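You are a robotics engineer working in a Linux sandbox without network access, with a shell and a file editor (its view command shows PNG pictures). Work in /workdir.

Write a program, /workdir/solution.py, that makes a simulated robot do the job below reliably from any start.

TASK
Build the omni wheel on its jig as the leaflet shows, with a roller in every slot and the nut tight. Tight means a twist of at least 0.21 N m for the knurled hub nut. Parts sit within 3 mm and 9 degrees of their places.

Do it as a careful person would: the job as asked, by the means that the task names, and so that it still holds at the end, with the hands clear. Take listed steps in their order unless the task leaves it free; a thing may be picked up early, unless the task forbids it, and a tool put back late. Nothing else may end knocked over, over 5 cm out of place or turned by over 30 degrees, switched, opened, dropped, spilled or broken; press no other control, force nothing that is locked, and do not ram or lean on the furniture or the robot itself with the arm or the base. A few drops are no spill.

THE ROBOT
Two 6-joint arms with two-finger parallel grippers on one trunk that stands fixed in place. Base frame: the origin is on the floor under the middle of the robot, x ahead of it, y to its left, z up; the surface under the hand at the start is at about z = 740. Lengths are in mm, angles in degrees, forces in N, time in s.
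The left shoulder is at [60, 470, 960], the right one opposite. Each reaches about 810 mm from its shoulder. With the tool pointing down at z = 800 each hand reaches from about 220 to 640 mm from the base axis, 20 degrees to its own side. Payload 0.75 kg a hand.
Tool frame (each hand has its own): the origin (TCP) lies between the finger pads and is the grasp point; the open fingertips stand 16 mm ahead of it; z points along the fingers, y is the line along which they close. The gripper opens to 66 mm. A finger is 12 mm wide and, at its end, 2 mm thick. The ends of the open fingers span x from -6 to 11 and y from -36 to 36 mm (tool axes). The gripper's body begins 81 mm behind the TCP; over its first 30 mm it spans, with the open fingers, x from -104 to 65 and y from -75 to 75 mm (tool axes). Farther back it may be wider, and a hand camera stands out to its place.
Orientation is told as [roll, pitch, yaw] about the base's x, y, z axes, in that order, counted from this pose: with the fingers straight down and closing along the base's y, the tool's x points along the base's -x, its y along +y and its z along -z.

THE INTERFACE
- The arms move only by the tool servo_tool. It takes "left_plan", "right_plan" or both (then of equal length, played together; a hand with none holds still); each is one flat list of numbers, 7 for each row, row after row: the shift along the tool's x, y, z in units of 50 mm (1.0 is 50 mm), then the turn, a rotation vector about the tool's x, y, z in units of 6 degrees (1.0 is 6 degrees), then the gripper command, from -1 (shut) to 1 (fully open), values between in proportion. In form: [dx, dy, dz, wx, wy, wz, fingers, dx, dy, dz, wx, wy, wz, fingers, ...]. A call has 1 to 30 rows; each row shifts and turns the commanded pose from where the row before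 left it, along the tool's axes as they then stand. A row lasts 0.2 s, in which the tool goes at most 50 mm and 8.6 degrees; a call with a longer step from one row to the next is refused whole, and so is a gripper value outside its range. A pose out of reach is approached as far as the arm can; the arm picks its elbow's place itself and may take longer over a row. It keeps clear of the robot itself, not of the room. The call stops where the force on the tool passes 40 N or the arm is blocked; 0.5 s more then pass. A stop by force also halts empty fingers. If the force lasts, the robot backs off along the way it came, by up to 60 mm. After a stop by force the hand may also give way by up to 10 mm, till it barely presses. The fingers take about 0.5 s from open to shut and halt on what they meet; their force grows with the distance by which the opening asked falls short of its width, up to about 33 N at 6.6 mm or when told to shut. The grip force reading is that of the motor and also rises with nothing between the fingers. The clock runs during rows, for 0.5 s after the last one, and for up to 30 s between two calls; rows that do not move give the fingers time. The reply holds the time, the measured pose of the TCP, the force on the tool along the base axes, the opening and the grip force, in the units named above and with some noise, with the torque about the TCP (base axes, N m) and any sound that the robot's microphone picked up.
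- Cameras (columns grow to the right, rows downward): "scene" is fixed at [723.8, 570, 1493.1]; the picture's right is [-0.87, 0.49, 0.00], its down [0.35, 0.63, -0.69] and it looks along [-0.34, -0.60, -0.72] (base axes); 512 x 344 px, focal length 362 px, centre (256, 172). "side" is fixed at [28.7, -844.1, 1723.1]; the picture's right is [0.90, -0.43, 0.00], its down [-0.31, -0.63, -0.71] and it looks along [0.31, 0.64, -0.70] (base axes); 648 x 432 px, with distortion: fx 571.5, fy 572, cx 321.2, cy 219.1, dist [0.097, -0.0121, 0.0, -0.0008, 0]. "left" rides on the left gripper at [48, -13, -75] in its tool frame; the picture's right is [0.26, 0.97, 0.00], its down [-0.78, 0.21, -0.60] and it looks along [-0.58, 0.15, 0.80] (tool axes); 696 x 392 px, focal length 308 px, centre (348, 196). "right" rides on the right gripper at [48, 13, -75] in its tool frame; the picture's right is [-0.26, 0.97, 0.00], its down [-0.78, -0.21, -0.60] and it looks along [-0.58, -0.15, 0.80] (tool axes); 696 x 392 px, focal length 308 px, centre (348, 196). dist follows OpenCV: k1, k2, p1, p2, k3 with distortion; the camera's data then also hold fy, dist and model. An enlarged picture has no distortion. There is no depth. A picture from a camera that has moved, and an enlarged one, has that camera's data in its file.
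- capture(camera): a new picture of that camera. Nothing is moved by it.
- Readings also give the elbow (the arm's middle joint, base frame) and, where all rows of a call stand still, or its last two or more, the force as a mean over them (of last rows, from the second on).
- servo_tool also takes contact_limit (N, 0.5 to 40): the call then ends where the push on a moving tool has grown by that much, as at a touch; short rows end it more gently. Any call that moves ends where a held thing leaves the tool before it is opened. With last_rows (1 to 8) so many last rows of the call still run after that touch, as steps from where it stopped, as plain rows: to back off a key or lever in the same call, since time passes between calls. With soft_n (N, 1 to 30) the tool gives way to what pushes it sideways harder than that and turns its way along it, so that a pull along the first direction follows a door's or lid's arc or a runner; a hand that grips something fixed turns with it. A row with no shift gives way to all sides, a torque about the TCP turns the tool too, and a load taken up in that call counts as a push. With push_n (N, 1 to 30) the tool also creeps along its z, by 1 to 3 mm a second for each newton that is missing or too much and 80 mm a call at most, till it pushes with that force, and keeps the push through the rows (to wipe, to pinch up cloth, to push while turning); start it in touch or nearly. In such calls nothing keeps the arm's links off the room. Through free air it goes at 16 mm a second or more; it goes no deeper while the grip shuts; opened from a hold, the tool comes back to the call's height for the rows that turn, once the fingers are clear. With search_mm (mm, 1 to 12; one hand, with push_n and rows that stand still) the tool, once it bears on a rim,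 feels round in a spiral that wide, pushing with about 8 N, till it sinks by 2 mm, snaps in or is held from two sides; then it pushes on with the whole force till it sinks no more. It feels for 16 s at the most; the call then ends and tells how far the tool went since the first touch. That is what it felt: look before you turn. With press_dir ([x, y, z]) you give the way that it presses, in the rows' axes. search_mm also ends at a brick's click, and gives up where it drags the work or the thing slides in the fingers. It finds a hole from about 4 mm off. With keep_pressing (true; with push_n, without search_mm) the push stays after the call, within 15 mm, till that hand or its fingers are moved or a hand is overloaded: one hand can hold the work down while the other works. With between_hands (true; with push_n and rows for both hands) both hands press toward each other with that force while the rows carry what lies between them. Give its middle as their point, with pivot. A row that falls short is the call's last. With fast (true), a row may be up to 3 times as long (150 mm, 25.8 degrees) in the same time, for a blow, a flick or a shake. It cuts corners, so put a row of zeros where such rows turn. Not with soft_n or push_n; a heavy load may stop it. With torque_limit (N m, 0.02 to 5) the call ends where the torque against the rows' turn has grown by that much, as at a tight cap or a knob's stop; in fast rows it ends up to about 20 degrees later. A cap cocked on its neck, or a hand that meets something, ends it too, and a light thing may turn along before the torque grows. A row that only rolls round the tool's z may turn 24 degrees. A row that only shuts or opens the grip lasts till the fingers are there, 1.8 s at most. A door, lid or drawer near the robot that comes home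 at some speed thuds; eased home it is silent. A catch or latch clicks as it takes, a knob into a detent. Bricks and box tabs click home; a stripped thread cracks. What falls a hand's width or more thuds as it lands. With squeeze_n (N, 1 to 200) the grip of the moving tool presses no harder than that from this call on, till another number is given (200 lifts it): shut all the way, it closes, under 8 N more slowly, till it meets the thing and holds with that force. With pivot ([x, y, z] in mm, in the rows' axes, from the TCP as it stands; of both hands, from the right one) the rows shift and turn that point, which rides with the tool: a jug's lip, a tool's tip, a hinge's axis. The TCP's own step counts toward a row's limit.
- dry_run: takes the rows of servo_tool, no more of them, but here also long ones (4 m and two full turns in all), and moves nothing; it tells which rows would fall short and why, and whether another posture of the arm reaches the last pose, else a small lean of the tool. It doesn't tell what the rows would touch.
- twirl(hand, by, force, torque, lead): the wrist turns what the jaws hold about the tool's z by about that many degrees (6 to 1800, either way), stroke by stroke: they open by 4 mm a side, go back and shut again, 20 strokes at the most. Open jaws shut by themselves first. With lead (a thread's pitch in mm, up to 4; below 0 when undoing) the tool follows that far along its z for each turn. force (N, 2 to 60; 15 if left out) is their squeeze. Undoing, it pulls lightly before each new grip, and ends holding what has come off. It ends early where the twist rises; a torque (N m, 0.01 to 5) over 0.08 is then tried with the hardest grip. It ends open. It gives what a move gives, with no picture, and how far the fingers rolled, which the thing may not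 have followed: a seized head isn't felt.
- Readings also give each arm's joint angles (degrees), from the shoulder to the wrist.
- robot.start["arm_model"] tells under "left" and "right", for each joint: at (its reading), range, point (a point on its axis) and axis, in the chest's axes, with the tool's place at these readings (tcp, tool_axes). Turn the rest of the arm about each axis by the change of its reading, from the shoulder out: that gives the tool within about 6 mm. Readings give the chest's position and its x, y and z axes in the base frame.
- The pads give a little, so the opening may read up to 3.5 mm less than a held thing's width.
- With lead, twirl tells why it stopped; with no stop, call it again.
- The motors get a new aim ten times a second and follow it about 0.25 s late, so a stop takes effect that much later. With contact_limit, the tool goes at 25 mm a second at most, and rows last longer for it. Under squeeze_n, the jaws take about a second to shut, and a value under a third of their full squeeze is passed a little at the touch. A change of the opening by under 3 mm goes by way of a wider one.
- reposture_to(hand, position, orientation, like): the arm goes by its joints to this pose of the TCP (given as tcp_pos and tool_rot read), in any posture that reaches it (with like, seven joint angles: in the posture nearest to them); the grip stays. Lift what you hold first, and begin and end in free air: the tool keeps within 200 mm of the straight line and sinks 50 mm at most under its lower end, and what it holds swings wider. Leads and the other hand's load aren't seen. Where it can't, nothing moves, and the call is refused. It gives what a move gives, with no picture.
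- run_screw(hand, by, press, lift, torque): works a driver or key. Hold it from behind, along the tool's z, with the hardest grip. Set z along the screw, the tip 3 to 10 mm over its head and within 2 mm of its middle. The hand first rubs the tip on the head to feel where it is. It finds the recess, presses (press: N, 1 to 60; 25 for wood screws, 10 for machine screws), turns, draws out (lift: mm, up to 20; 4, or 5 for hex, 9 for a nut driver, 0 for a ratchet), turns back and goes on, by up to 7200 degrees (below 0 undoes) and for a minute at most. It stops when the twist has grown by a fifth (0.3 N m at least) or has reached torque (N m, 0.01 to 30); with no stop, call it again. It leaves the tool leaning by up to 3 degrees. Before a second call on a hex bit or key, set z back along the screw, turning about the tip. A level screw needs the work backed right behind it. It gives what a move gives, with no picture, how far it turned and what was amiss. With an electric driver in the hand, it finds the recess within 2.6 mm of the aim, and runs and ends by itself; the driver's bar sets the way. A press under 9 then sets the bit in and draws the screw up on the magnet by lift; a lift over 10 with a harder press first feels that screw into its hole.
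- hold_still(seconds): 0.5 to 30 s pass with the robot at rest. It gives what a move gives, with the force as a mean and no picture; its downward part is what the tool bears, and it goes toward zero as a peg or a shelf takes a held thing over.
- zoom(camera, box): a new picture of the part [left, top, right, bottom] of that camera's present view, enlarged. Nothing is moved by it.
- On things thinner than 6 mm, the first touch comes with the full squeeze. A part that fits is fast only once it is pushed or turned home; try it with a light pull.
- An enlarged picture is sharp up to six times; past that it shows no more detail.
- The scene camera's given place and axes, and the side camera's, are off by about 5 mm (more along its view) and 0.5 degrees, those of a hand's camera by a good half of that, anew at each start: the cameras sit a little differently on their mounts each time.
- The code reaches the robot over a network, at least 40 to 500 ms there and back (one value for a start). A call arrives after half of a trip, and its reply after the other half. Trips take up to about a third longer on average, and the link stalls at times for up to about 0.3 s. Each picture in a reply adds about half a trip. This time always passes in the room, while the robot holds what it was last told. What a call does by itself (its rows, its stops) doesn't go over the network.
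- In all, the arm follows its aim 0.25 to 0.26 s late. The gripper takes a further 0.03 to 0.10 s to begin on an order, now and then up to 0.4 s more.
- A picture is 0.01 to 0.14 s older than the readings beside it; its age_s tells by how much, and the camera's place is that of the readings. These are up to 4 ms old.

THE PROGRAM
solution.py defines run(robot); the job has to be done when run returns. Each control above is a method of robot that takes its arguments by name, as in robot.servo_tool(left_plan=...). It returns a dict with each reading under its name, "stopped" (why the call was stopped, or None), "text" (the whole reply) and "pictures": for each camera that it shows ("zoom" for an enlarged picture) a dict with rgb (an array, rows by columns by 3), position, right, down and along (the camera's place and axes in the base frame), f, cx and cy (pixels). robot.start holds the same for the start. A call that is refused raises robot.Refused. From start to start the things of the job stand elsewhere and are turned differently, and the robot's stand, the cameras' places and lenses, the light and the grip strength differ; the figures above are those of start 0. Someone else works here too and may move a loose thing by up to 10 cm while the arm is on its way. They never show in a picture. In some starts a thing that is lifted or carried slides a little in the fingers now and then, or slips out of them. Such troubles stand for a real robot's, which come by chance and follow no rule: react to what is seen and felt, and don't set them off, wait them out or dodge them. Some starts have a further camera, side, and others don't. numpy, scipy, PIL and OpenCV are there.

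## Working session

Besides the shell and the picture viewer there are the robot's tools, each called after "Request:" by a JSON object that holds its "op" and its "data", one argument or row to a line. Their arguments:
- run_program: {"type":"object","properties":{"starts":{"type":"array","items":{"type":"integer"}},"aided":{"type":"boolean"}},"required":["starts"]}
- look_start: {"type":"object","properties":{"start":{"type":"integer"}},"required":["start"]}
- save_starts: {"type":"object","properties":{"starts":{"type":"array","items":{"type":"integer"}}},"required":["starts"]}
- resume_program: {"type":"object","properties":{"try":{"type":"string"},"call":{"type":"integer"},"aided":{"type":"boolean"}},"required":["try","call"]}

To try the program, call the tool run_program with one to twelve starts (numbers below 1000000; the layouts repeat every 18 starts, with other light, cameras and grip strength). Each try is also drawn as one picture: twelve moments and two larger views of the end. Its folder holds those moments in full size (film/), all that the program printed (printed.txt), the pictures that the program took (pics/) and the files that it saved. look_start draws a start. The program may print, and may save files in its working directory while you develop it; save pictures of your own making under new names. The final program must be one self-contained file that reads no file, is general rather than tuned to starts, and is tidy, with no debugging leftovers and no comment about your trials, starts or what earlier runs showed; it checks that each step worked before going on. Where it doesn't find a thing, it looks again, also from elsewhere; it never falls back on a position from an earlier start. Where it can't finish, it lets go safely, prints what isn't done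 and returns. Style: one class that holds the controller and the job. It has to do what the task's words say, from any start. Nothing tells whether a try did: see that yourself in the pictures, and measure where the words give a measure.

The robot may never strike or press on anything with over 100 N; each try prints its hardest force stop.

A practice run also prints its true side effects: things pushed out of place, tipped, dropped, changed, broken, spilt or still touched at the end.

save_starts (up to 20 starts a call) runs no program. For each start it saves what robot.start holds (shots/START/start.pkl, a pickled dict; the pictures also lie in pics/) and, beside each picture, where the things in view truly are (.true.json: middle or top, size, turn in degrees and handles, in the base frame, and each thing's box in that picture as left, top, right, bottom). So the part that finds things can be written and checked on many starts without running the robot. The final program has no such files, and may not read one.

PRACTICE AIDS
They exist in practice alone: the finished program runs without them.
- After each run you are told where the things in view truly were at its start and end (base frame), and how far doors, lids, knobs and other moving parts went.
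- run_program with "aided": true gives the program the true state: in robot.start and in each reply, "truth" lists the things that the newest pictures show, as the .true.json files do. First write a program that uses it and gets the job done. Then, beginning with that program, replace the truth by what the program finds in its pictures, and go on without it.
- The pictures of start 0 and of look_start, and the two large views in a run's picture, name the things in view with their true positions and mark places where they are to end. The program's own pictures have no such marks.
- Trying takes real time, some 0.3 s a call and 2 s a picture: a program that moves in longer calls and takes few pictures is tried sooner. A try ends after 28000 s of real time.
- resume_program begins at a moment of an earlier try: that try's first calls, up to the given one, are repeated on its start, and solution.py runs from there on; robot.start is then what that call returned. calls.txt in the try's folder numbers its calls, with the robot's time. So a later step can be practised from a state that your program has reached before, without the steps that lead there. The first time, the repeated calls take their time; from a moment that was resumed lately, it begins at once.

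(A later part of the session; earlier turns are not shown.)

```bash
cd /workdir && cat src/g_job.py; cat dbg.py; cat nutexp.py
```

```text
    # --------------------------------------------------------------------------------- the job

    def stand_by(self, hand):
        """Takes a hand to its post beside the jig, from where its camera watches the other hand."""
        post = self.viewpoint(hand, self.pose['jig'][:3, 3] + [0, 0, 35], 290, -SIDE[hand] * 105, 40)
        if norm(step_of(inv(self.pose[hand]) @ post)[:3]) > 15:
            self.arms[hand].grip = 1.0
            self.travel(hand, post)

    def survey(self):
        """Looks over the table with both hands, which finds the things and calibrates the arms."""
        for hand in HANDS:
            self.reposture(hand, shift(300, -330 * SIDE[hand], 1000) @ leaning(30 * SIDE[hand], 0))
        for hand in HANDS:
            for x, y, z, heading, lean in SURVEY:
                self.travel(hand, shift(x, -y * SIDE[hand], z) @ leaning(heading * SIDE[hand], lean))
                self.review(self.look(hand))
            if 'jig' not in self.things:
                raise self.Setback('the jig was not found')
            self.stand_by(hand)
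            self.refine([self.look(hand, self.pose['jig'][:3, 3], 110)], ['jig'])
        for name in ROLLERS:
            if name in self.things:
                self.racks[name] = apply(shift(*self.on_table(name)[:2, 3]), RACK_PATCH)

    def refine(self, pictures, names, rough=0.0):
        shares = self.fit(pictures, names, rough=rough)
        self.log('refine', shares, pictures=pictures, names=names)
        return shares

    def landmarks(self):
        """The things on the jig that are large and plain enough to steer by."""
        return [name for name in ('jig', 'slotted plate', 'spoked plate', 'hub')
                if name in self.things and (name == 'jig' or name in self.seated.values())]

    def locate(self, hand, name):
        """Takes a close look at a loose part; tells whether it is there."""
        kind = self.things[name]
        model, period = self.models[kind], KINDS[kind].period
        picture = self.look(hand, apply(self.pose[name], model.middle), model.radius + 20)
        yaws = {'slotted plate': [0, 30], 'roller': [0, 45, 90, 135]}.get(kind, [0])
        spread = [30, 30, 0.5, 0, 2, 15] if kind == 'roller' else [30, 30, 0, 0, 0, period / 6]
        before = self.snapshot()
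        share = self.best_fit([picture], name, 'table', self.on_table(name) @ spin('z', yaws), spread, near=3, rough=2.5)
        seen, coloured = self.shows(picture, name)
        self.log('locate', name, share, seen, coloured, pictures=[picture], names=[name, hand])
        if share > KINDS[kind].share and coloured > 0.4:
            return True
        self.restore(before)
        return False

    def choose(self, seat):
        """The best plan to fill a seat; its own hand and the parts nearest to it come first."""
        names = [name for name in NAMES[seat.kind] if name in self.things and self.is_loose(name)]
        for hands in ([seat.hand], [OTHER[seat.hand]]) if seat.hand else (HANDS,):
            plans = []
            for hand in hands:
                names.sort(key=lambda name: norm(self.pose[name][:2, 3] - self.arms[hand].shoulder[:2]))
                plans += itertools.islice(filter(None, (self.plan(hand, name, seat) for name in names)), 1)
            if plans:
                return max(plans, key=lambda plan: plan.merit)
        raise self.Setback(f'no {seat.kind} can be reached')

    def take(self, seat):
        """Picks up a part for the seat and gives the plan by which it is held."""
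        plan = self.choose(seat)
        hand, name = plan.hand, plan.name
        self.stand_by(OTHER[hand])
        for _ in range(4):
            tool = self.pose[name] @ plan.taken @ plan.grasp
            self.log('plan', hand, name, plan.merit, plan.room, plan.drop, plan.width, self.readings_for(hand, tool))
            self.arms[hand].grip = 2 * plan.width / FULLY_OPEN - 1
            self.travel(hand, shift(z=HOVER - NEARLY) @ backed_off(tool, NEARLY))
            if not self.locate(hand, name):
                del self.things[name]
                raise self.Setback(f'the {name} is no longer where it was')
            moved = step_of(inv(tool) @ self.pose[name] @ plan.taken @ plan.grasp)
            if norm(moved[:3]) < 5 and norm(moved[3:]) < 8:
                break
            plan = self.plan(hand, name, seat)
            if plan is None:
                raise self.Setback(f'the {name} cannot be reached')
        tool = self.pose[name] @ plan.taken @ plan.grasp
        self.straight(hand, backed_off(tool, NEARLY))
        self.settle(hand, backed_off(tool, NEARLY), within=1.0)
        self.straight(hand, backed_off(tool, 0.5), stride=5)
        self.settle(hand, tool, within=0.8, tries=3)
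        self.log('grasp', step_of(inv(tool) @ self.pose[hand]), pictures=[hand], names=[name, hand])
        self.set_fingers(hand, 0, SQUEEZE)
        self.log('shut', self.arms[hand].width, self.reply[hand + '_grip_force'], pictures=[hand], names=[name, hand])
        self.attach(name, hand, shift(*FINGERTIP), [1.5, 0.3, 1.5, 1, 3, 1], rest=shift(*np.negative(FINGERTIP)) @ inv(plan.grasp))
        self.update_poses()
        self.check_hold(hand)
        self.straight(hand, shift(z=LIFT) @ self.pose[hand], learn=False)
        return plan

    def check_hold(self, hand):
        name = self.held_by(hand)
        if abs(self.arms[hand].width - KINDS[self.things[name]].width + 1) > 3.5:
            del self.things[name]
            raise self.Setback(f'the {name} is not in the fingers')

    def watch(self, hand, point, radius):
        return [self.look(camera, point, radius) for camera in (hand, OTHER[hand])]

    def measure(self, hand, seat):
        """Measures the held part against the wheel, with the cameras of both hands."""
        name = self.held_by(hand)
        self.check_hold(hand)
        self.attach(name, hand, shift(*FINGERTIP), [2.5, 0.5, 2.5, 1.5, 5, 1.5],
                    rest=shift(*np.negative(FINGERTIP)) @ inv(self.pose[hand]) @ self.pose[name])
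        self.allow_for_play()
        model = self.model_of(name)
        ends = apply(self.pose[name], model.middle), (self.pose[seat.parent] @ seat.pose)[:3, 3]
        pictures = self.watch(hand, np.mean(ends, 0), max(model.radius, 30) + norm(ends[0] - ends[1]) / 2)
        shares = self.refine(pictures, self.landmarks() + [name], rough=1.5)
        self.log('in hand', self.state[self.frames[name].at], self.doubt(name, seat.parent))
        return shares[name]

    def set_down(self, plan, seat):
        """Leads the held part through the seat's gates."""
        hand, name = plan.hand, plan.name

        def tool_at(height):
            return self.pose[seat.parent] @ shift(z=height) @ seat.pose @ plan.set @ inv(self.pose[name]) @ self.pose[hand]

        def height():
            return (inv(self.pose[seat.parent]) @ self.pose[name])[2, 3] - seat.pose[2, 3]

        self.travel(hand, tool_at(seat.gates[0] + 10))
        self.measure(hand, seat)
        origin = (inv(self.pose[hand]) @ self.pose[name])[:3, 3]
        for gate in seat.gates:
            for attempt in range(5):
                self.straight(hand, tool_at(gate + 3))
                self.settle(hand, tool_at(gate + 3), seat.within, origin)
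                below = max(gate - 6, plan.drop)
                self.straight(hand, tool_at(below), stride=4.5, learn=False)
                self.log('gate', gate, height(), step_of(inv(tool_at(below)) @ self.pose[hand]), self.reply[hand + '_contact_force'])
                if height() < max(gate - 2.5, 2):
                    break
                self.straight(hand, tool_at(gate + 5), learn=False)
                self.measure(hand, seat)
            else:
                raise self.Setback(f'the {name} does not go in')
        if height() > plan.drop + 1.5:
            self.straight(hand, tool_at(plan.drop), stride=5, learn=False)
        if height() > plan.drop + 1.5:
            self.straight(hand, tool_at(plan.drop - min(height() - plan.drop, 4)), stride=5, learn=False)
        self.log('down', height(), step_of(inv(tool_at(plan.drop)) @ self.pose[hand]), pictures=HANDS, names=[name])

    def let_go(self, plan, seat):
        hand = plan.hand
        self.set_fingers(hand, plan.parting)
        self.attach(plan.name, seat.parent, seat.pose @ plan.set, [1, 1, 2, 2, 2, 3])
        clear = backed_off(self.pose[hand], 12)
        path = np.r_[slide(self.pose[hand], clear, 3), slide(clear, shift(z=seat.gates[0] + 8) @ clear, 3 + int(seat.gates[0] / 10))]
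        self.drive(hand, self.readings_for(hand, path), learn=False)

    def allow_for_play(self):
        for name in self.landmarks():
            self.loosen(name, PLAY[name])

    def mount(self, seat):
        if seat.kind == 'roller':
            azimuth = 30 * round((seat.azimuth - bearing(self.pose[seat.parent][:2, 0])) / 30)
            seat.pose = spin('z', azimuth) @ shift(52.3, 0, 12) @ spin('z', 90)
        plan = self.take(seat)
        self.set_down(plan, seat)
        if seat.kind == 'nut':
            self.plan_ = plan
            self.log('checkpoint', 'nut on')
            return self.screw(plan)
        self.let_go(plan, seat)
        name = plan.name
        model = self.model_of(name)
        self.allow_for_play()
        pictures = self.watch(plan.hand, apply(self.pose[name], model.middle), model.radius + 20)
        self.refine(pictures, self.landmarks() + [name], rough=1.0)
        self.log('seated', name, self.state[self.frames[name].at])
        self.seated[seat.label] = name

    def build(self):
        if not self.things:
            self.survey()
        for seat in SEATS:
            if seat.label not in self.seated:
                self.log('checkpoint', seat.label)
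                self.mount(seat)
from core import *
import core,pickle,time,os,traceback
np.set_printoptions(precision=2,suppress=True,linewidth=190)
def overlay(b,pic,names,scale=1,text=''):
    im=cv2.resize(pic.rgb[...,::-1],None,fx=scale,fy=scale,interpolation=cv2.INTER_CUBIC)
    for t in b.trace([pic],[n for n in names if n in b.things or n in HANDS],400):
        for u in (b.pixels_of(t,t.normals)[0]+0.5)*scale-0.5:
            cv2.circle(im,(int(round(u[0]*8)),int(round(u[1]*8))),5,(255,0,255) if t.name in HANDS else (0,255,0),-1,cv2.LINE_AA,3)
    cv2.putText(im,text,(3,im.shape[0]-6),0,0.5,(0,0,0),3);cv2.putText(im,text,(3,im.shape[0]-6),0,0.5,(255,255,255),1)
    return im
class Recorder:
    """wraps the robot: counts calls and keeps every reply"""
    def __init__(s,robot,n=0): s.r=robot;s.start=robot.start;s.Refused=robot.Refused;s.n=n;s.log=[];s.truth=robot.start.get('truth')
    def __getattr__(s,k):
        f=getattr(s.r,k)
        def g(**a):
            s.n+=1;r=f(**a)
            if r.get('truth'): s.truth=r['truth']
            s.log.append((s.n,k,a,r));return r
        return g
def fmt(w):
    if isinstance(w,dict): return '{'+' '.join(f'{k}:{fmt(v)}' for k,v in w.items())+'}'
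    if isinstance(w,(float,np.floating)): return f'{w:.2f}'
    if isinstance(w,(list,tuple,np.ndarray)) and len(w) and not isinstance(w[0],str): return '['+' '.join(f'{x:.2f}' for x in np.ravel(w))+']'
    return str(w)
class Dev(WheelBuilder):
    extra=True
    def log(s,*words,pictures=(),names=()):
        with open('log.txt','a') as f: print(s.robot.n,*map(fmt,words),file=f)
        os.makedirs('o',exist_ok=True)
        for p in pictures:
            if isinstance(p,str):
                if not s.extra: continue
                m=s.model_of(names[0]);p=s.look(p,apply(s.pose[names[0]],m.middle),min(m.radius,40)+20)
            cv2.imwrite(f'o/{s.robot.n:04d}_{words[0].replace(" ","")}_{p.camera}.jpg',overlay(s,p,names,1,f'{s.robot.n} {words[0]} {p.camera}'),[1,92])
        if words[0]=='checkpoint':
            pickle.dump({k:v for k,v in s.__dict__.items() if k not in('robot','models','reply')},open(f'ck_{s.robot.n}.pkl','wb'))
    def look(s,camera,point=None,radius=0.0):
        p=super().look(camera,point,radius)
        os.makedirs('s',exist_ok=True)
        pickle.dump({k:v for k,v in s.__dict__.items() if k not in('robot','models','lenses','reply')},open(f's/{s.robot.n}.pkl','wb'))
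        return p
def start(robot,cls=Dev,run=None,call=0):
    R=Recorder(robot,call)
    if run is None: return cls(R)
    b=cls.__new__(cls);b.robot=R;b.models={kind: mesh(about.solids) for kind, about in KINDS.items()}
    b.__dict__.update(pickle.load(open(f'/workdir/runs/{run}/ck_{call}.pkl','rb')));return b
def guarded(b,f):
    t=time.process_time()
    try: f()
    except Exception:
        b.log('EXC',traceback.format_exc());print(traceback.format_exc()[-600:])
    b.log('checkpoint','end, cpu',time.process_time()-t)
    pickle.dump((b.robot.start,[(n,k,a,{x:y for x,y in r.items() if x!='pictures'}) for n,k,a,r in b.robot.log]),open('log.pkl','wb'))
from dbg import *
class Exp(Dev):
    def info(s,tag,hand,goal):
        H=s.pose['hub'];r=s.reply
        F=np.array(r[hand+'_contact_force']);M=np.array(r[hand+'_wrist_torque'])+cross((s.pose[hand][:3,3]-H[:3,3])/1000,F)
        e=apply(s.pose[hand],(8,0,16))-apply(goal,(8,0,16))
        s.log(tag,'e',e,'turn',step_of(s.pose[hand]@inv(goal))[3:],'F',F,'M',M,'w',r[hand+'_width'],r[hand+'_grip_force'],{k:v for k,v in r.items() if 'sound' in k or k=='stopped' and v})
    def screw(s,plan,strokes=70):
        hand=plan.hand;grasp=inv(s.pose['nut'])@s.pose[hand]
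        now=bearing((inv(s.pose['hub'])@s.pose['nut'])[:2,0]);z=65.5;pitch=1.25
        def grip(h,z,g): return s.pose['hub']@shift(z=z)@spin('z',h)@g
        hs=now+np.arange(-60,61,2.)
        ok=np.min([joint_room(s.readings_for(hand,grip(hs,zz,plan.grasp))) for zz in (52,67)],0)>1.5
        lo,hi=hs[ok].min(),hs[ok].max();s.log('range',now,lo,hi,s.readings_for(hand,grip(np.array([lo,now,hi]),z,plan.grasp)))
        def swing(a,b,z0,z1,g,step=5,**o):
            n=int(abs(a-b)/step)+2;t=np.linspace(0,1,n+1)[1:];t=0.5*t+0.5*t*t*(3-2*t)
            T=grip(a+(b-a)*t,z0+(z1-z0)*t,g);s.drive(hand,s.readings_for(hand,T),rest=2,**o);return T[-1]
        def see():
            s.allow_for_play();s.attach('nut','hub',shift(z=z),[.5,.5,1.5,2,2,0])
            ps=s.watch(hand,apply(s.pose['hub'],[0,0,52]),38)
            s.refine(ps,s.landmarks()+['nut'],rough=1.0)
            s.log('nut',z,s.state[s.frames['nut'].at]);return (inv(s.pose['hub'])@s.pose['nut'])[2,3]
        s.info('back0',hand,swing(now,hi,z-1.5,z-1.5,grasp,learn=False))
        g=grasp;last=99;squeeze=15;tight=0
        for k in range(strokes):
            dz=pitch*(hi-lo)/360
            s.info(f'turn{k}',hand,swing(hi,lo,z-1.5*(k==0),z-dz-1.5*(k==0),g,learn=False));z=max(z-dz,53.5)
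            s.set_fingers(hand,38);g=plan.grasp
            if k==0: s.attach('nut','hub',shift(z=z),[0]*6)
            s.info(f'back{k}',hand,swing(lo,hi,z,z,g,step=7))
            if k<3 or k%5==0 or z<54.2:
                z=see()
                if z<54.2 and last-z<0.12:
                    tight+=1;squeeze=[15,15,15,10,6,20,25,200,200,200][min(tight,9)];s.log('squeeze',squeeze)
                    if tight>8: break
                last=z
                if k%10==0: s.log('checkpoint')
            s.settle(hand,grip(hi,z,g),0.9,(8,0,16),3)
            s.set_fingers(hand,0,squeeze);s.info(f'shut{k}',hand,grip(hi,z,g))
        s.straight(hand,shift(z=40)@s.pose[hand])
```

View /workdir/start0/pics/000_scene.png

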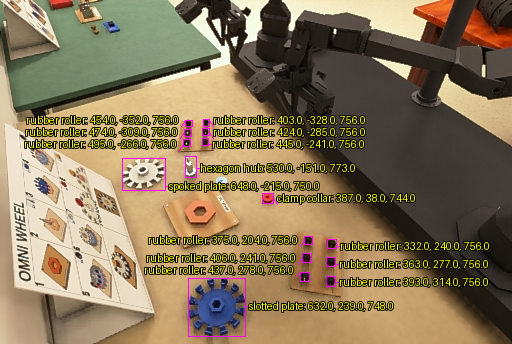

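```bash
cd /workdir && ls runs/016_start0 | head -60; ls runs/016_start0/o | tail -30; cat jd.py; cat t9.py; cat t11.py; cat rep.py; cat mont.py; cat solution.py
```

```text
calls.txt
ck_129.pkl
ck_155.pkl
ck_172.pkl
ck_18.pkl
ck_206.pkl
ck_231.pkl
ck_254.pkl
ck_283.pkl
ck_316.pkl
ck_343.pkl
ck_364.pkl
ck_384.pkl
ck_406.pkl
ck_423.pkl
ck_425.pkl
ck_48.pkl
ck_73.pkl
ck_95.pkl
film
film.png
log.pkl
log.txt
o
pics
printed.txt
s
solution.py
0316_refine_left.jpg
0316_refine_right.jpg
0320_locate_right.jpg
0322_locate_right.jpg
0329_refine_left.jpg
0329_refine_right.jpg
0343_refine_left.jpg
0343_refine_right.jpg
0345_locate_right.jpg
0347_locate_right.jpg
0355_refine_left.jpg
0355_refine_right.jpg
0364_refine_left.jpg
0364_refine_right.jpg
0368_locate_left.jpg
0377_refine_left.jpg
0377_refine_right.jpg
0384_refine_left.jpg
0384_refine_right.jpg
0387_locate_right.jpg
0396_refine_left.jpg
0396_refine_right.jpg
0406_refine_left.jpg
0406_refine_right.jpg
0408_locate_right.jpg
0415_refine_left.jpg
0415_refine_right.jpg
0423_refine_left.jpg
0423_refine_right.jpg
0425_locate_right.jpg
"""joint data of a run: aims and readings for each call"""
from dbg import *
import sys
def joint_data(run):
    st,log=pickle.load(open(f'/workdir/runs/{run}/log.pkl','rb'))
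    sh={h:np.round(st['chest position'])+SHOULDER[h] for h in HANDS}
    rd=WheelBuilder.read_tool
    aim={h:rd(st,h) for h in HANDS};out={h:[] for h in HANDS};t0=0
    for n,k,a,r in log:
        if k=='zoom': continue
        for h in HANDS:
            rows=[];g=None
            if k=='reposture_to' and a['hand']==h:
                aim[h]=shift(*a['position'])@motion(np.r_[0,0,0,np.degrees(Rotation.from_euler('xyz',a['orientation'],degrees=True).as_rotvec())])@DOWN
            if h+'_plan' in a:
                for p in np.reshape(a[h+'_plan'],(-1,7)):
                    aim[h]=aim[h]@motion(p[:6]*[50,50,50,6,6,6]);rows.append(joints_for(sh[h],aim[h]));g=p[6]
                if r['stopped']: aim[h]=rd(r,h)
            out[h].append(Record(n=n,t=r['time_s'],rows=np.array(rows),aim=joints_for(sh[h],aim[h]),qi=joints_for(sh[h],rd(r,h)),q=np.array(r[h+'_joint angles'])[[0,1,3,4,5,6]]*([1]*6 if h=='right' else [-1,1,1,-1,1,-1]),g=g,w=r[h+'_width'],F=r[h+'_contact_force'],M=r[h+'_wrist_torque'],sh=sh[h],tcp=np.array(r[h+'_tcp_pos'])))
    return out
if __name__=='__main__':
    run,h,lo,hi=sys.argv[1],sys.argv[2],int(sys.argv[3]),int(sys.argv[4])
    d=joint_data(run)[h]
    f=lambda v:' '.join(f'{x:6.2f}' for x in v)
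    for p,c in zip(d,d[1:]):
        if lo<=c.n<=hi: print(c.n,f'{len(c.rows):2d} {c.t-p.t:4.1f} dA',f((c.aim-p.aim).clip(-99,99)),' dq',f(c.q-p.q),' A-q',f(c.aim-c.q),c.w)
from dbg import *
import sys
run=sys.argv[1];lo,hi=int(sys.argv[2]),int(sys.argv[3])
st,log=pickle.load(open(f'runs/{run}/log.pkl','rb'))
for n,k,a,r in log:
    if lo<=n<=hi and k=='servo_tool':
        h='left' if 'left_plan' in a else 'right';P=np.reshape(a[h+'_plan'],(-1,7))
        print(n,h[0],len(P),'cmd',(P[:,:6].sum(0)*[50,50,50,6,6,6]).round(1),'tcp',r[h+'_tcp_pos'],r[h+'_tool_rot'],'F',r[h+'_contact_force'],r[h+'_wrist_torque'],'w',r[h+'_width'],np.array(r[h+'_joint angles'])[[0,1,3,4,5,6]].round(0),r['stopped'] or '')
from t10 import *
for run,call in (('015_start0',56),('015_start9',56),('015_start2',67)):
    import glob
    if not os.path.exists(f'runs/{run}/ck_{call}.pkl'): print(glob.glob(f'runs/{run}/ck*'));continue
    b=load(run,call);print(run,b.pose['jig'][:3,3])
    for seat in SEATS[2:]:
        if seat.kind=='roller':
            azimuth = 30 * round((seat.azimuth - bearing(b.pose[seat.parent][:2, 0])) / 30)
            seat.pose = spin('z', azimuth) @ shift(52.3, 0, 12) @ spin('z', 90)
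        t=time.time();p=b.choose(seat);t=time.time()-t
        T=b.pose[seat.parent]@shift(z=p.drop)@seat.pose@p.set@p.grasp;K=b.pose[p.name]@p.taken@p.grasp
        print(f'{seat.label:22s}{t:4.1f}',p.hand[0],p.name,fmt([p.merit,p.room,p.drop,p.width]),'lean',round(180-tilt(p.grasp)),'beta',round(np.degrees(np.arcsin(T[2,1]))),round(np.degrees(np.arcsin(K[2,1]))),b.readings_for(p.hand,T).round(1),b.readings_for(p.hand,K).round())
        b.attach(p.name,seat.parent,seat.pose@p.set,[0]*6);b.seated[seat.label]=p.name;b.update_poses()
"""replays a logged run through the present code (must make the same calls)"""
from dbg import *
import glob,json,sys
def shot_of(f):
    s=json.load(open(f[:-4]+'.json'));s['rgb']=cv2.imread(f)[...,::-1].copy();return s
class Replay:
    Refused=type('Refused',(Exception,),{})
    def __init__(s,run,first=0):
        s.start,log=pickle.load(open(f'/workdir/runs/{run}/log.pkl','rb'))
        files=sorted(glob.glob(f'/workdir/runs/{run}/pics/*_zoom.png'),key=lambda f:int(f.split('/')[-1].split('_')[0]))
        zs=[c[0] for c in log if c[1]=='zoom'];s.files=dict(zip(zs[::-1],files[::-1]))
        s.calls=[c for c in log if c[0]>first]
    def __getattr__(s,k):
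        def g(**a):
            n,kind,args,r=s.calls.pop(0)
            assert kind==k,(n,kind,k)
            if k=='zoom': r=dict(r,pictures={'zoom':shot_of(s.files[n])})
            return r
        return g
if __name__=='__main__':
    run=sys.argv[1];os.makedirs(f'/workdir/rp/{run}',exist_ok=True);os.chdir(f'/workdir/rp/{run}')
    open('log.txt','w')
    b=start(Replay(run));b.extra=False
    import cProfile,pstats
    pr=cProfile.Profile();pr.enable();guarded(b,b.build);pr.disable()
    pstats.Stats(pr).sort_stats('cumtime').print_stats(32)
def snap(run,n,cls=Dev,folder=None):
    """the builder as it stood after the picture of call n, and a function for the pictures"""
    R=Replay(run);b=cls(Recorder(R))
    d=f'/workdir/runs/{run}/s' if os.path.exists(f'/workdir/runs/{run}/s') else f'/workdir/rp/{run}/s'
    b.__dict__.update(pickle.load(open(f'{d}/{n}.pkl','rb')));b.robot.n=n;b.log=lambda *a,**k:None;b.update_poses()
    cams={c[0]:c[2].get('camera') for c in R.calls}
    b.truth=next(c[3].get('truth') for c in R.calls if c[0]==n)
    return b,lambda m:picture_from(shot_of(R.files[m]),cams[m])
import sys,cv2,numpy as np
def mont(files,out,cols=2,w=None):
    ims=[cv2.imread(f) if isinstance(f,str) else f for f in files]
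    if w: ims=[cv2.resize(i,(w,int(i.shape[0]*w/i.shape[1])),interpolation=cv2.INTER_AREA if w<i.shape[1] else cv2.INTER_CUBIC) for i in ims]
    H=max(i.shape[0] for i in ims);W=max(i.shape[1] for i in ims)
    rows=(len(ims)+cols-1)//cols
    o=np.zeros((rows*H,cols*W,3),np.uint8)
    for k,i in enumerate(ims):
        o[k//cols*H:k//cols*H+i.shape[0],k%cols*W:k%cols*W+i.shape[1]]=i
        if isinstance(files[k],str): cv2.putText(o,files[k].split('/')[-1][:-4],(k%cols*W+3,k//cols*H+12),0,0.4,(0,255,0),1)
    cv2.imwrite(out,o)
if __name__=='__main__':
    mont(sys.argv[4:],sys.argv[1],int(sys.argv[2]),int(sys.argv[3]) or None)
import sys,os;sys.path.insert(0,'/workdir')
from dbg import *
def run(robot):
    b=start(robot);h='right';arm=b.arms[h];k=int(os.getcwd()[-1])
    def go():
        q0=np.array([38,58,36,20,50,-30.]) if k!=2 else np.array([38,48,60,20,40,-30.])
        q0[1]-=12
        T=joint_frames(arm.shoulder,q0)[-1]
        b.reposture(h,T)
        rad=np.array([np.cos(np.radians(38)),np.sin(np.radians(38)),0]);tan=cross(np.array([0,0,1.]),rad)
        def step(M,n,rows=1):
            for i in range(n): b.send(h,[M(arm.aim)]*rows)
        if k==0:
            step(lambda A:A@spin('z',1),1);step(lambda A:A@spin('z',0.1),10)
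            step(lambda A:shift(*4*tan)@A,1);step(lambda A:shift(*0.2*tan)@A,10)
        for sgn in (-1,1):
            step(lambda A:shift(*sgn*3*rad)@A,1);step(lambda A:A,2);step(lambda A:shift(*sgn*0.15*rad)@A,10)
        for rep in range(2):
          for dz in (-20,20):
            step(lambda A:shift(z=dz)@A,1);step(lambda A:A,2)
            for i in range(2):
                A=arm.aim;b.send(h,[A@spin('z',2),A])
        for dz in (-20,20):
            A=arm.aim;b.send(h,[shift(z=dz*(i+1)/8)@A for i in range(8)]);step(lambda A:A,1)
            A=arm.aim;b.send(h,[A@spin('z',2),A])
    guarded(b,go)
```

```bash
cd /workdir && python3 mont.py v/a.jpg 2 0 runs/016_start0/o/0423_refine_left.jpg runs/016_start0/o/0423_refine_right.jpg runs/016_start0/o/0425_locate_right.jpg runs/016_start0/o/0406_refine_left.jpg; ls v | head -50; cat runs/016_start0/log.txt | tail -50; cat t10.py
```

```text
a.jpg
a.png
b.png
c.png
cal1.pkl
cal10.pkl
cal4.pkl
d.png
e.png
f.png
g.png
380 down 1.28 [-0.63 0.78 -0.98 -0.25 0.07 0.29]
384 refine {jig:0.98 slotted plate:0.89 hub:0.78 roller 11:0.67}
384 seated roller 11 [0.12 0.31 -0.39 -0.94 0.46 0.81]
384 checkpoint spoked plate
385 plan right spoked plate 6.39 4.00 0 46.00 [19.36 53.36 67.21 25.76 30.41 -43.56]
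387 locate spoked plate 0.78 0.68 0.87
390 settle 2 0.36
391 settle 0 0.67
391 grasp [-0.51 0.42 -1.27 0.11 0.11 -0.06]
392 shut 31.50 12.80
396 refine {jig:0.88 slotted plate:0.79 hub:0.40 spoked plate:0.78}
396 in hand [-0.22 0.02 -0.03 -0.58 -0.17 -0.37] 0.48
399 settle 2 0.54
400 gate 40.50 34.05 [0.80 -0.68 0.08 -0.27 -0.56 0.26] [1.70 2.20 1.90]
401 settle 0 0.75
402 gate 6 1.17 [-0.73 -0.09 -0.88 -0.34 -0.68 0.25] [-0.30 -2.00 2.60]
402 down 1.17 [-0.73 -0.09 -0.88 -0.34 -0.68 0.25]
406 refine {jig:0.89 slotted plate:0.87 hub:0.63 spoked plate:0.80}
406 seated spoked plate [0.40 0.13 0.79 -0.03 -0.21 0.12]
406 checkpoint collar
406 plan right collar 5.72 1.75 0 44.00 [63.43 49.46 77.17 -34.80 28.26 61.35]
408 locate collar 0.82 1.00 0.57
409 settle 0 0.94
410 settle 0 0.57
410 grasp [-0.68 0.46 -0.94 -0.36 0.33 0.01]
411 shut 28.90 12.60
415 refine {jig:0.86 slotted plate:0.53 spoked plate:0.82 hub:0.62 collar:0.90}
415 in hand [1.80 0.01 -0.08 0.78 -0.80 -0.16] 0.37
416 settle 0 0.56
417 gate 21 13.78 [1.50 -0.76 0.51 -0.42 0.71 -0.05] [-5.00 -4.10 1.30]
419 down 0.63 [-0.74 0.17 -0.29 -0.46 0.31 -0.16]
423 refine {jig:0.77 slotted plate:0.20 spoked plate:0.81 hub:0.68 collar:0.86}
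423 seated collar [0.16 0.22 1.16 0.00 0.31 -0.23]
423 checkpoint nut
423 plan right nut 6.32 4.00 0 44.00 [54.40 47.74 82.70 -50.28 35.98 93.11]
425 locate nut 0.47 1.00 0.93
425 EXC Traceback (most recent call last):
  File "/workdir/dbg.py", line 50, in guarded
    try: f()
         ~^^
  File "/workdir/core.py", line 1227, in build
    self.mount(seat)
    ~~~~~~~~~~^^^^^^
  File "/workdir/core.py", line 1206, in mount
    plan = self.take(seat)
  File "/workdir/core.py", line 1114, in take
    raise self.Setback(f'the {name} is no longer where it was')
core.Setback: the nut is no longer where it was

425 checkpoint end, cpu 98.13
from dbg import *
import sys
class R:
    start={};Refused=Exception
def load(run,call):
    b=start(R,run=run,call=call);b.log=lambda *a,**k:None;return b
if __name__=='__main__':
  for run,call in (('015_start0',119),('015_start9',102)):
    b=load(run,call)
    print(run,b.seated,b.pose['jig'][:3,3],bearing(b.pose['slotted plate'][:2,0]))
    kind='roller';turns=turns_of(kind);G=grasps_of(kind)
    for az in range(-90,270,30):
      for hand in HANDS:
        azimuth = 30 * round((az - bearing(b.pose['slotted plate'][:2, 0])) / 30)
        sp = spin('z', azimuth) @ shift(52.3, 0, 12) @ spin('z', 90)
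        pts=b.obstacles(hand);solids=b.body(hand,26)
        n=0;ok=0;best=[]
        for gi,g in enumerate(G):
            tools=b.pose['slotted plate']@sp@turns@g
            e=b.ease(hand,tools,21)
            for i in np.flatnonzero(e>=0):
                n+=1;c=b.clearance(tools[i],solids,pts,4.0)
                if c>0.5: ok+=1
                best.append((round(c,1),round(e[i],2),-32+8*gi,i//11,-40+8*(i%11)))
        print(az,round(bearing(b.pose['slotted plate'][:2,0])+azimuth),hand,n,ok,sorted(best)[::-1][:3])
```

View /workdir/v/a.jpg

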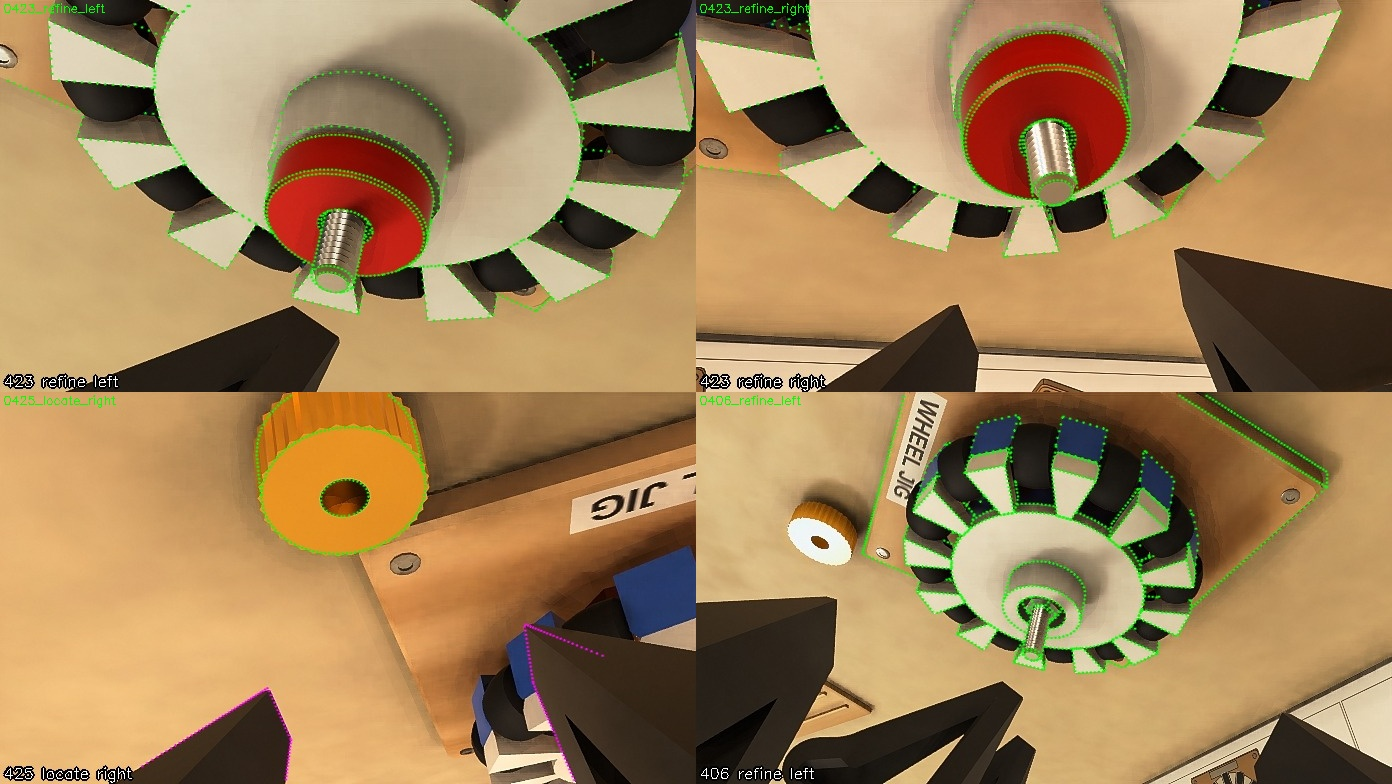

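```bash
cd /workdir && python3 jd.py 017_start0 right 2 99
```

```text
2  1  0.8 dA  -0.00  -0.00   0.00   0.00  -0.00   1.00  dq  -0.10   0.30  -0.40   0.60  -0.50  -0.10  A-q  -0.30  -1.00  -0.40   0.00  -0.40   0.60 66.0
3  1  0.8 dA   0.00   0.00   0.00  -0.00   0.00   0.10  dq   0.00   0.00  -0.10  -0.30   0.10   0.90  A-q  -0.30  -1.00  -0.30   0.30  -0.50  -0.20 66.0
4  1  0.9 dA  -0.00  -0.00   0.00   0.00  -0.00   0.10  dq   0.00   0.00   0.00   0.00   0.00   0.00  A-q  -0.30  -1.00  -0.30   0.30  -0.50  -0.10 66.0
5  1  0.8 dA  -0.00  -0.00   0.00   0.00  -0.00   0.10  dq   0.00   0.00   0.00   0.00   0.00   0.00  A-q  -0.30  -1.00  -0.30   0.30  -0.50  -0.00 66.0
6  1  0.8 dA   0.00   0.00  -0.00  -0.00   0.00   0.10  dq  -0.10   0.10  -0.10   0.00   0.00   0.00  A-q  -0.20  -1.10  -0.20   0.30  -0.50   0.10 66.0
7  1  0.8 dA   0.00   0.00   0.00   0.00   0.00   0.10  dq   0.00   0.00   0.00   0.00   0.00   0.00  A-q  -0.20  -1.10  -0.20   0.30  -0.50   0.20 66.0
8  1  0.9 dA   0.00   0.00  -0.00  -0.00   0.00   0.10  dq   0.00   0.00   0.00   0.00   0.00   0.00  A-q  -0.20  -1.10  -0.20   0.30  -0.50   0.30 66.0
9  1  0.8 dA  -0.00  -0.00   0.00   0.00  -0.00   0.10  dq   0.00   0.00   0.00   0.00   0.10   0.00  A-q  -0.20  -1.10  -0.20   0.30  -0.60   0.40 66.0
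10  1  0.8 dA   0.00   0.00  -0.00  -0.00   0.00   0.10  dq   0.00   0.00   0.00   0.00   0.00   0.00  A-q  -0.20  -1.10  -0.20   0.30  -0.60   0.50 66.0
11  1  0.9 dA   0.00   0.00  -0.00  -0.00   0.00   0.10  dq   0.00   0.00   0.00   0.00   0.00   0.00  A-q  -0.20  -1.10  -0.20   0.30  -0.60   0.60 66.0
12  1  0.8 dA   0.00   0.00   0.00  -0.00   0.00   0.10  dq   0.00   0.00   0.00   0.00   0.00   0.00  A-q  -0.20  -1.10  -0.20   0.30  -0.60   0.70 66.0
13  1  0.8 dA   0.41   0.01  -0.01  -0.38  -0.13   0.51  dq   0.00   0.10   0.30   0.10  -0.50   0.50  A-q   0.21  -1.19  -0.51  -0.18  -0.23   0.71 66.0
14  1  0.8 dA   0.02   0.00  -0.00  -0.02  -0.01   0.03  dq   0.00   0.00   0.20   0.00  -0.20   0.00  A-q   0.23  -1.19  -0.71  -0.20  -0.04   0.73 66.0
15  1  0.8 dA   0.02   0.00  -0.00  -0.02  -0.01   0.03  dq   0.00   0.00   0.00   0.00   0.00   0.00  A-q   0.25  -1.19  -0.71  -0.22  -0.05   0.76 66.0
16  1  0.8 dA   0.02   0.00  -0.00  -0.02  -0.01   0.03  dq   0.00   0.00   0.00   0.00   0.00   0.10  A-q   0.28  -1.19  -0.72  -0.24  -0.05   0.68 66.0
17  1  0.9 dA   0.02   0.00  -0.00  -0.02  -0.01   0.03  dq   0.00   0.00  -0.10   0.00  -0.10   0.00  A-q   0.30  -1.19  -0.62  -0.26   0.04   0.71 66.0
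18  1  0.8 dA   0.02   0.00  -0.00  -0.02  -0.01   0.03  dq   0.00   0.00   0.10   0.00   0.00   0.00  A-q   0.32  -1.19  -0.72  -0.28   0.04   0.73 66.0
19  1  0.8 dA   0.02   0.00  -0.00  -0.02  -0.01   0.03  dq   0.00   0.00   0.00   0.00   0.00   0.00  A-q   0.34  -1.19  -0.72  -0.30   0.03   0.76 66.0
20  1  0.8 dA   0.02   0.00  -0.00  -0.02  -0.01   0.03  dq   0.00   0.00   0.00   0.00   0.00   0.00  A-q   0.36  -1.19  -0.72  -0.32   0.02   0.78 66.0
21  1  0.9 dA   0.02   0.00  -0.00  -0.02  -0.01   0.03  dq   0.10   0.00   0.00   0.00   0.00   0.00  A-q   0.28  -1.19  -0.72  -0.34   0.02   0.81 66.0
22  1  0.8 dA   0.02   0.00  -0.00  -0.02  -0.01   0.03  dq   0.00   0.00   0.00   0.00   0.00   0.00  A-q   0.30  -1.19  -0.73  -0.36   0.01   0.84 66.0
23  1  0.8 dA   0.02   0.00  -0.00  -0.02  -0.01   0.03  dq   0.00   0.00   0.10   0.00  -0.10   0.10  A-q   0.32  -1.19  -0.83  -0.38   0.10   0.76 66.0
24  1  0.8 dA   0.00  -1.28   2.38   0.31  -1.04  -0.48  dq   0.00  -0.10   2.20   0.10  -1.00   0.00  A-q   0.32  -2.36  -0.65  -0.16   0.07   0.28 66.0
25  1  0.8 dA   0.00   0.00  -0.00  -0.00   0.00   0.00  dq   0.10  -0.10   0.00  -0.20   0.00   0.00  A-q   0.22  -2.26  -0.65   0.04   0.07   0.28 66.0
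26  1  0.8 dA   0.00   0.00   0.00   0.00   0.00   0.00  dq   0.00   0.00   0.10   0.00   0.00   0.00  A-q   0.22  -2.26  -0.75   0.04   0.07   0.28 66.0
27  1  0.8 dA   0.00  -0.06   0.11   0.02  -0.05  -0.02  dq   0.00  -0.10   0.00  -0.10   0.00   0.00  A-q   0.22  -2.22  -0.64   0.15   0.02   0.26 66.0
28  1  0.8 dA   0.00  -0.06   0.11   0.02  -0.05  -0.02  dq   0.00   0.00   0.10   0.00  -0.10   0.00  A-q   0.22  -2.29  -0.63   0.17   0.07   0.23 66.0
29  1  0.8 dA   0.00  -0.06   0.11   0.02  -0.05  -0.02  dq   0.00   0.00   0.00   0.00   0.00   0.10  A-q   0.22  -2.35  -0.51   0.18   0.02   0.11 66.0
30  1  0.9 dA   0.00  -0.06   0.11   0.02  -0.05  -0.02  dq   0.10  -0.10   0.10   0.00   0.00   0.00  A-q   0.12  -2.31  -0.50   0.20  -0.03   0.09 66.0
31  1  0.8 dA   0.00  -0.06   0.11   0.02  -0.05  -0.02  dq   0.00   0.00   0.00   0.00   0.00  -0.10  A-q   0.12  -2.37  -0.39   0.21  -0.07   0.16 66.0
32  1  0.8 dA   0.00  -0.06   0.11   0.02  -0.05  -0.02  dq   0.00  -0.20   0.50   0.00  -0.20   0.10  A-q   0.12  -2.23  -0.78   0.23   0.08   0.04 66.0
33  1  0.8 dA   0.00  -0.06   0.11   0.02  -0.05  -0.02  dq   0.00  -0.10   0.10   0.00   0.00   0.00  A-q   0.12  -2.19  -0.77   0.24   0.03   0.02 66.0
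34  1  0.8 dA   0.00  -0.06   0.11   0.02  -0.05  -0.02  dq   0.00   0.00   0.00   0.00   0.00   0.00  A-q   0.12  -2.25  -0.66   0.26  -0.02  -0.00 66.0
35  1  0.8 dA   0.00  -0.06   0.11   0.02  -0.05  -0.02  dq   0.00   0.00   0.20   0.00  -0.20   0.00  A-q   0.12  -2.31  -0.75   0.27   0.13  -0.03 66.0
36  1  0.8 dA   0.00  -0.06   0.11   0.02  -0.05  -0.02  dq   0.00  -0.10   0.10   0.00   0.00   0.00  A-q   0.12  -2.27  -0.74   0.29   0.09  -0.05 66.0
37  1  0.9 dA  -0.00   1.23  -2.27  -0.31   0.99   0.47  dq   0.00  -0.20  -1.50  -0.10   0.80   0.20  A-q   0.12  -0.84  -1.51   0.08   0.27   0.22 66.0
38  1  0.8 dA  -0.00  -0.00   0.00   0.00  -0.00  -0.00  dq   0.00   0.00  -0.20   0.00   0.00   0.00  A-q   0.12  -0.84  -1.31   0.08   0.27   0.22 66.0
39  1  0.8 dA  -0.00   0.00   0.00   0.00   0.00  -0.00  dq   0.00   0.00   0.00   0.00   0.00   0.00  A-q   0.12  -0.84  -1.31   0.08   0.27   0.22 66.0
40  1  0.8 dA  -0.00   0.06  -0.12  -0.02   0.05   0.02  dq   0.00   0.00   0.00   0.00   0.00   0.00  A-q   0.12  -0.77  -1.43   0.07   0.33   0.24 66.0
41  1  0.8 dA  -0.00   0.06  -0.12  -0.02   0.05   0.02  dq   0.00   0.00   0.00   0.00   0.00   0.00  A-q   0.12  -0.71  -1.55   0.05   0.38   0.26 66.0
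42  1  0.8 dA  -0.00   0.06  -0.12  -0.02   0.05   0.02  dq   0.00   0.00  -0.10   0.00   0.00   0.00  A-q   0.12  -0.64  -1.57   0.04   0.43   0.29 66.0
43  1  0.8 dA  -0.00   0.06  -0.12  -0.02   0.05   0.02  dq   0.00   0.10   0.00   0.00   0.00   0.00  A-q   0.12  -0.68  -1.69   0.02   0.48   0.31 66.0
44  1  0.9 dA  -0.00   0.07  -0.12  -0.02   0.05   0.02  dq   0.00  -0.10  -0.20   0.00   0.10   0.00  A-q   0.12  -0.52  -1.61   0.00   0.44   0.34 66.0
45  1  0.8 dA  -0.00   0.07  -0.12  -0.02   0.05   0.02  dq   0.00   0.00   0.00   0.00   0.00   0.00  A-q   0.12  -0.45  -1.73  -0.01   0.49   0.36 66.0
46  1  0.8 dA  -0.00   0.07  -0.12  -0.02   0.05   0.02  dq   0.00   0.30  -0.80   0.00   0.50   0.10  A-q   0.12  -0.68  -1.06  -0.03   0.04   0.29 66.0
47  1  0.8 dA  -0.00   0.07  -0.12  -0.02   0.05   0.02  dq   0.00   0.20  -0.30  -0.10   0.10   0.00  A-q   0.12  -0.82  -0.88   0.06  -0.00   0.31 66.0
48  1  0.9 dA  -0.00   0.07  -0.12  -0.02   0.05   0.02  dq   0.00   0.00   0.00   0.00   0.00   0.00  A-q   0.12  -0.75  -1.00   0.04   0.05   0.34 66.0
49  1  0.8 dA  -0.00   0.07  -0.12  -0.02   0.05   0.02  dq   0.00   0.00  -0.10   0.00   0.10   0.00  A-q   0.12  -0.69  -1.03   0.02   0.00   0.36 66.0
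50  1  0.8 dA  -0.00  -0.82   5.36   1.42  -4.26  -2.11  dq   0.00   0.40   4.80   1.20  -4.20  -1.70  A-q   0.12  -1.90  -0.47   0.25  -0.06  -0.05 66.0
51  1  0.8 dA  -0.00  -0.00   0.00   0.00  -0.00  -0.00  dq   0.00   0.00   0.30   0.10  -0.20  -0.10  A-q   0.12  -1.90  -0.77   0.15   0.14   0.05 66.0
52  1  0.8 dA  -0.00   0.00  -0.00   0.00   0.00  -0.00  dq   0.00   0.00   0.00   0.00   0.00   0.00  A-q   0.12  -1.90  -0.77   0.15   0.14   0.05 66.0
53  2  1.1 dA  -0.00  -0.00   0.00   0.00  -0.00  -0.00  dq   0.00  -0.10   0.10   0.40   0.10   0.10  A-q   0.12  -1.80  -0.87  -0.25   0.04  -0.05 66.0
54  2  1.0 dA  -0.00  -0.00   0.00   0.00  -0.00  -0.00  dq   0.00   0.00   0.00  -0.10  -0.10  -0.10  A-q   0.12  -1.80  -0.87  -0.15   0.14   0.05 66.0
55  1  0.8 dA  -0.00   0.82  -5.36  -1.42   4.26   2.11  dq   0.10  -0.30  -5.10  -1.60   4.20   2.00  A-q   0.02  -0.69  -1.13   0.02   0.20   0.16 66.0
56  1  0.8 dA   0.00  -0.00   0.00   0.00  -0.00  -0.00  dq   0.00   0.10  -0.50  -0.30   0.40   0.10  A-q   0.02  -0.79  -0.63   0.32  -0.20   0.06 66.0
57  1  0.8 dA  -0.00  -0.00   0.00   0.00  -0.00  -0.00  dq   0.00   0.00   0.00   0.00   0.00   0.00  A-q   0.02  -0.79  -0.63   0.32  -0.20   0.06 66.0
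58  2  1.1 dA   0.00   0.00   0.00   0.00   0.00   0.00  dq   0.00   0.60  -1.00   0.00   0.80   0.70  A-q   0.02  -1.39   0.37   0.32  -1.00  -0.64 66.0
59  2  1.0 dA  -0.00  -0.00   0.00   0.00  -0.00  -0.00  dq   0.00   0.10   1.30   0.20  -1.30  -0.50  A-q   0.02  -1.49  -0.93   0.12   0.30  -0.14 66.0
60  1  0.8 dA   0.00  -0.82   5.36   1.42  -4.26  -2.11  dq   0.00   0.20   4.90   1.30  -4.00  -2.00  A-q   0.02  -2.50  -0.47   0.25   0.04  -0.25 66.0
61  1  0.8 dA   0.00  -0.00   0.00   0.00  -0.00  -0.00  dq   0.00  -0.20   0.10   0.10  -0.10   0.00  A-q   0.02  -2.30  -0.57   0.15   0.14  -0.25 66.0
62  1  0.9 dA   0.00  -0.00   0.00  -0.00  -0.00   0.00  dq   0.00   0.00   0.00   0.00   0.00   0.00  A-q   0.02  -2.30  -0.57   0.15   0.14  -0.25 66.0
63  2  1.0 dA   0.00  -0.00   0.00   0.00  -0.00  -0.00  dq   0.00  -0.10   0.00  -0.10   0.30   0.00  A-q   0.02  -2.20  -0.57   0.25  -0.16  -0.25 66.0
64  2  1.0 dA   0.00   0.00  -0.00  -0.00   0.00   0.00  dq   0.00   0.10   0.10   0.20  -0.20  -0.40  A-q   0.02  -2.30  -0.67   0.05   0.04   0.15 66.0
65  1  0.8 dA   0.00   0.82  -5.36  -1.42   4.26   2.11  dq   0.00  -0.40  -3.90  -1.00   3.70   1.40  A-q   0.02  -1.09  -2.13  -0.38   0.60   0.86 66.0
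66  1  0.8 dA  -0.00   0.00  -0.00   0.00   0.00   0.00  dq   0.00   0.00  -0.20  -0.10   0.10   0.10  A-q   0.02  -1.09  -1.93  -0.28   0.50   0.76 66.0
67  1  0.9 dA  -0.00   0.00  -0.00   0.00   0.00  -0.00  dq   0.00   0.00   0.00   0.00   0.00   0.00  A-q   0.02  -1.09  -1.93  -0.28   0.50   0.76 66.0
68  2  1.0 dA  -0.00   0.00   0.00   0.00   0.00  -0.00  dq   0.00  -0.10  -1.00  -0.40   0.80   0.80  A-q   0.02  -0.99  -0.93   0.12  -0.30  -0.04 66.0
69  2  1.0 dA   0.00   0.00  -0.00  -0.00   0.00   0.00  dq   0.00   0.10  -0.40   0.10   0.20   0.20  A-q   0.02  -1.09  -0.53   0.02  -0.50  -0.24 66.0
70  8  2.3 dA   0.00  -0.82   5.36   1.42  -4.26  -2.11  dq   0.00   0.40   5.20   1.30  -4.60  -2.40  A-q   0.02  -2.30  -0.37   0.15  -0.16   0.05 66.0
71  1  0.8 dA   0.00   0.00   0.00  -0.00  -0.00   0.00  dq   0.00   0.00   0.10   0.00  -0.10   0.00  A-q   0.02  -2.30  -0.47   0.15  -0.06   0.05 66.0
72  2  1.2 dA  -0.00  -0.00   0.00   0.00  -0.00  -0.00  dq   0.00  -0.10   0.10   0.10  -0.10   0.20  A-q   0.02  -2.20  -0.57   0.05   0.04  -0.15 66.0
73  8  2.2 dA   0.00   0.82  -5.36  -1.42   4.26   2.11  dq   0.00  -0.40  -4.80  -1.40   4.40   1.80  A-q   0.02  -0.99  -1.13   0.02  -0.10   0.16 66.0
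74  1  0.8 dA  -0.00   0.00  -0.00   0.00   0.00  -0.00  dq   0.00   0.00  -0.10   0.00   0.00   0.00  A-q   0.02  -0.99  -1.03   0.02  -0.10   0.16 66.0
75  2  1.0 dA  -0.00  -0.00   0.00   0.00  -0.00  -0.00  dq   0.00   0.00   0.00   0.00   0.00   0.30  A-q   0.02  -0.99  -1.03   0.02  -0.10  -0.14 66.0
```

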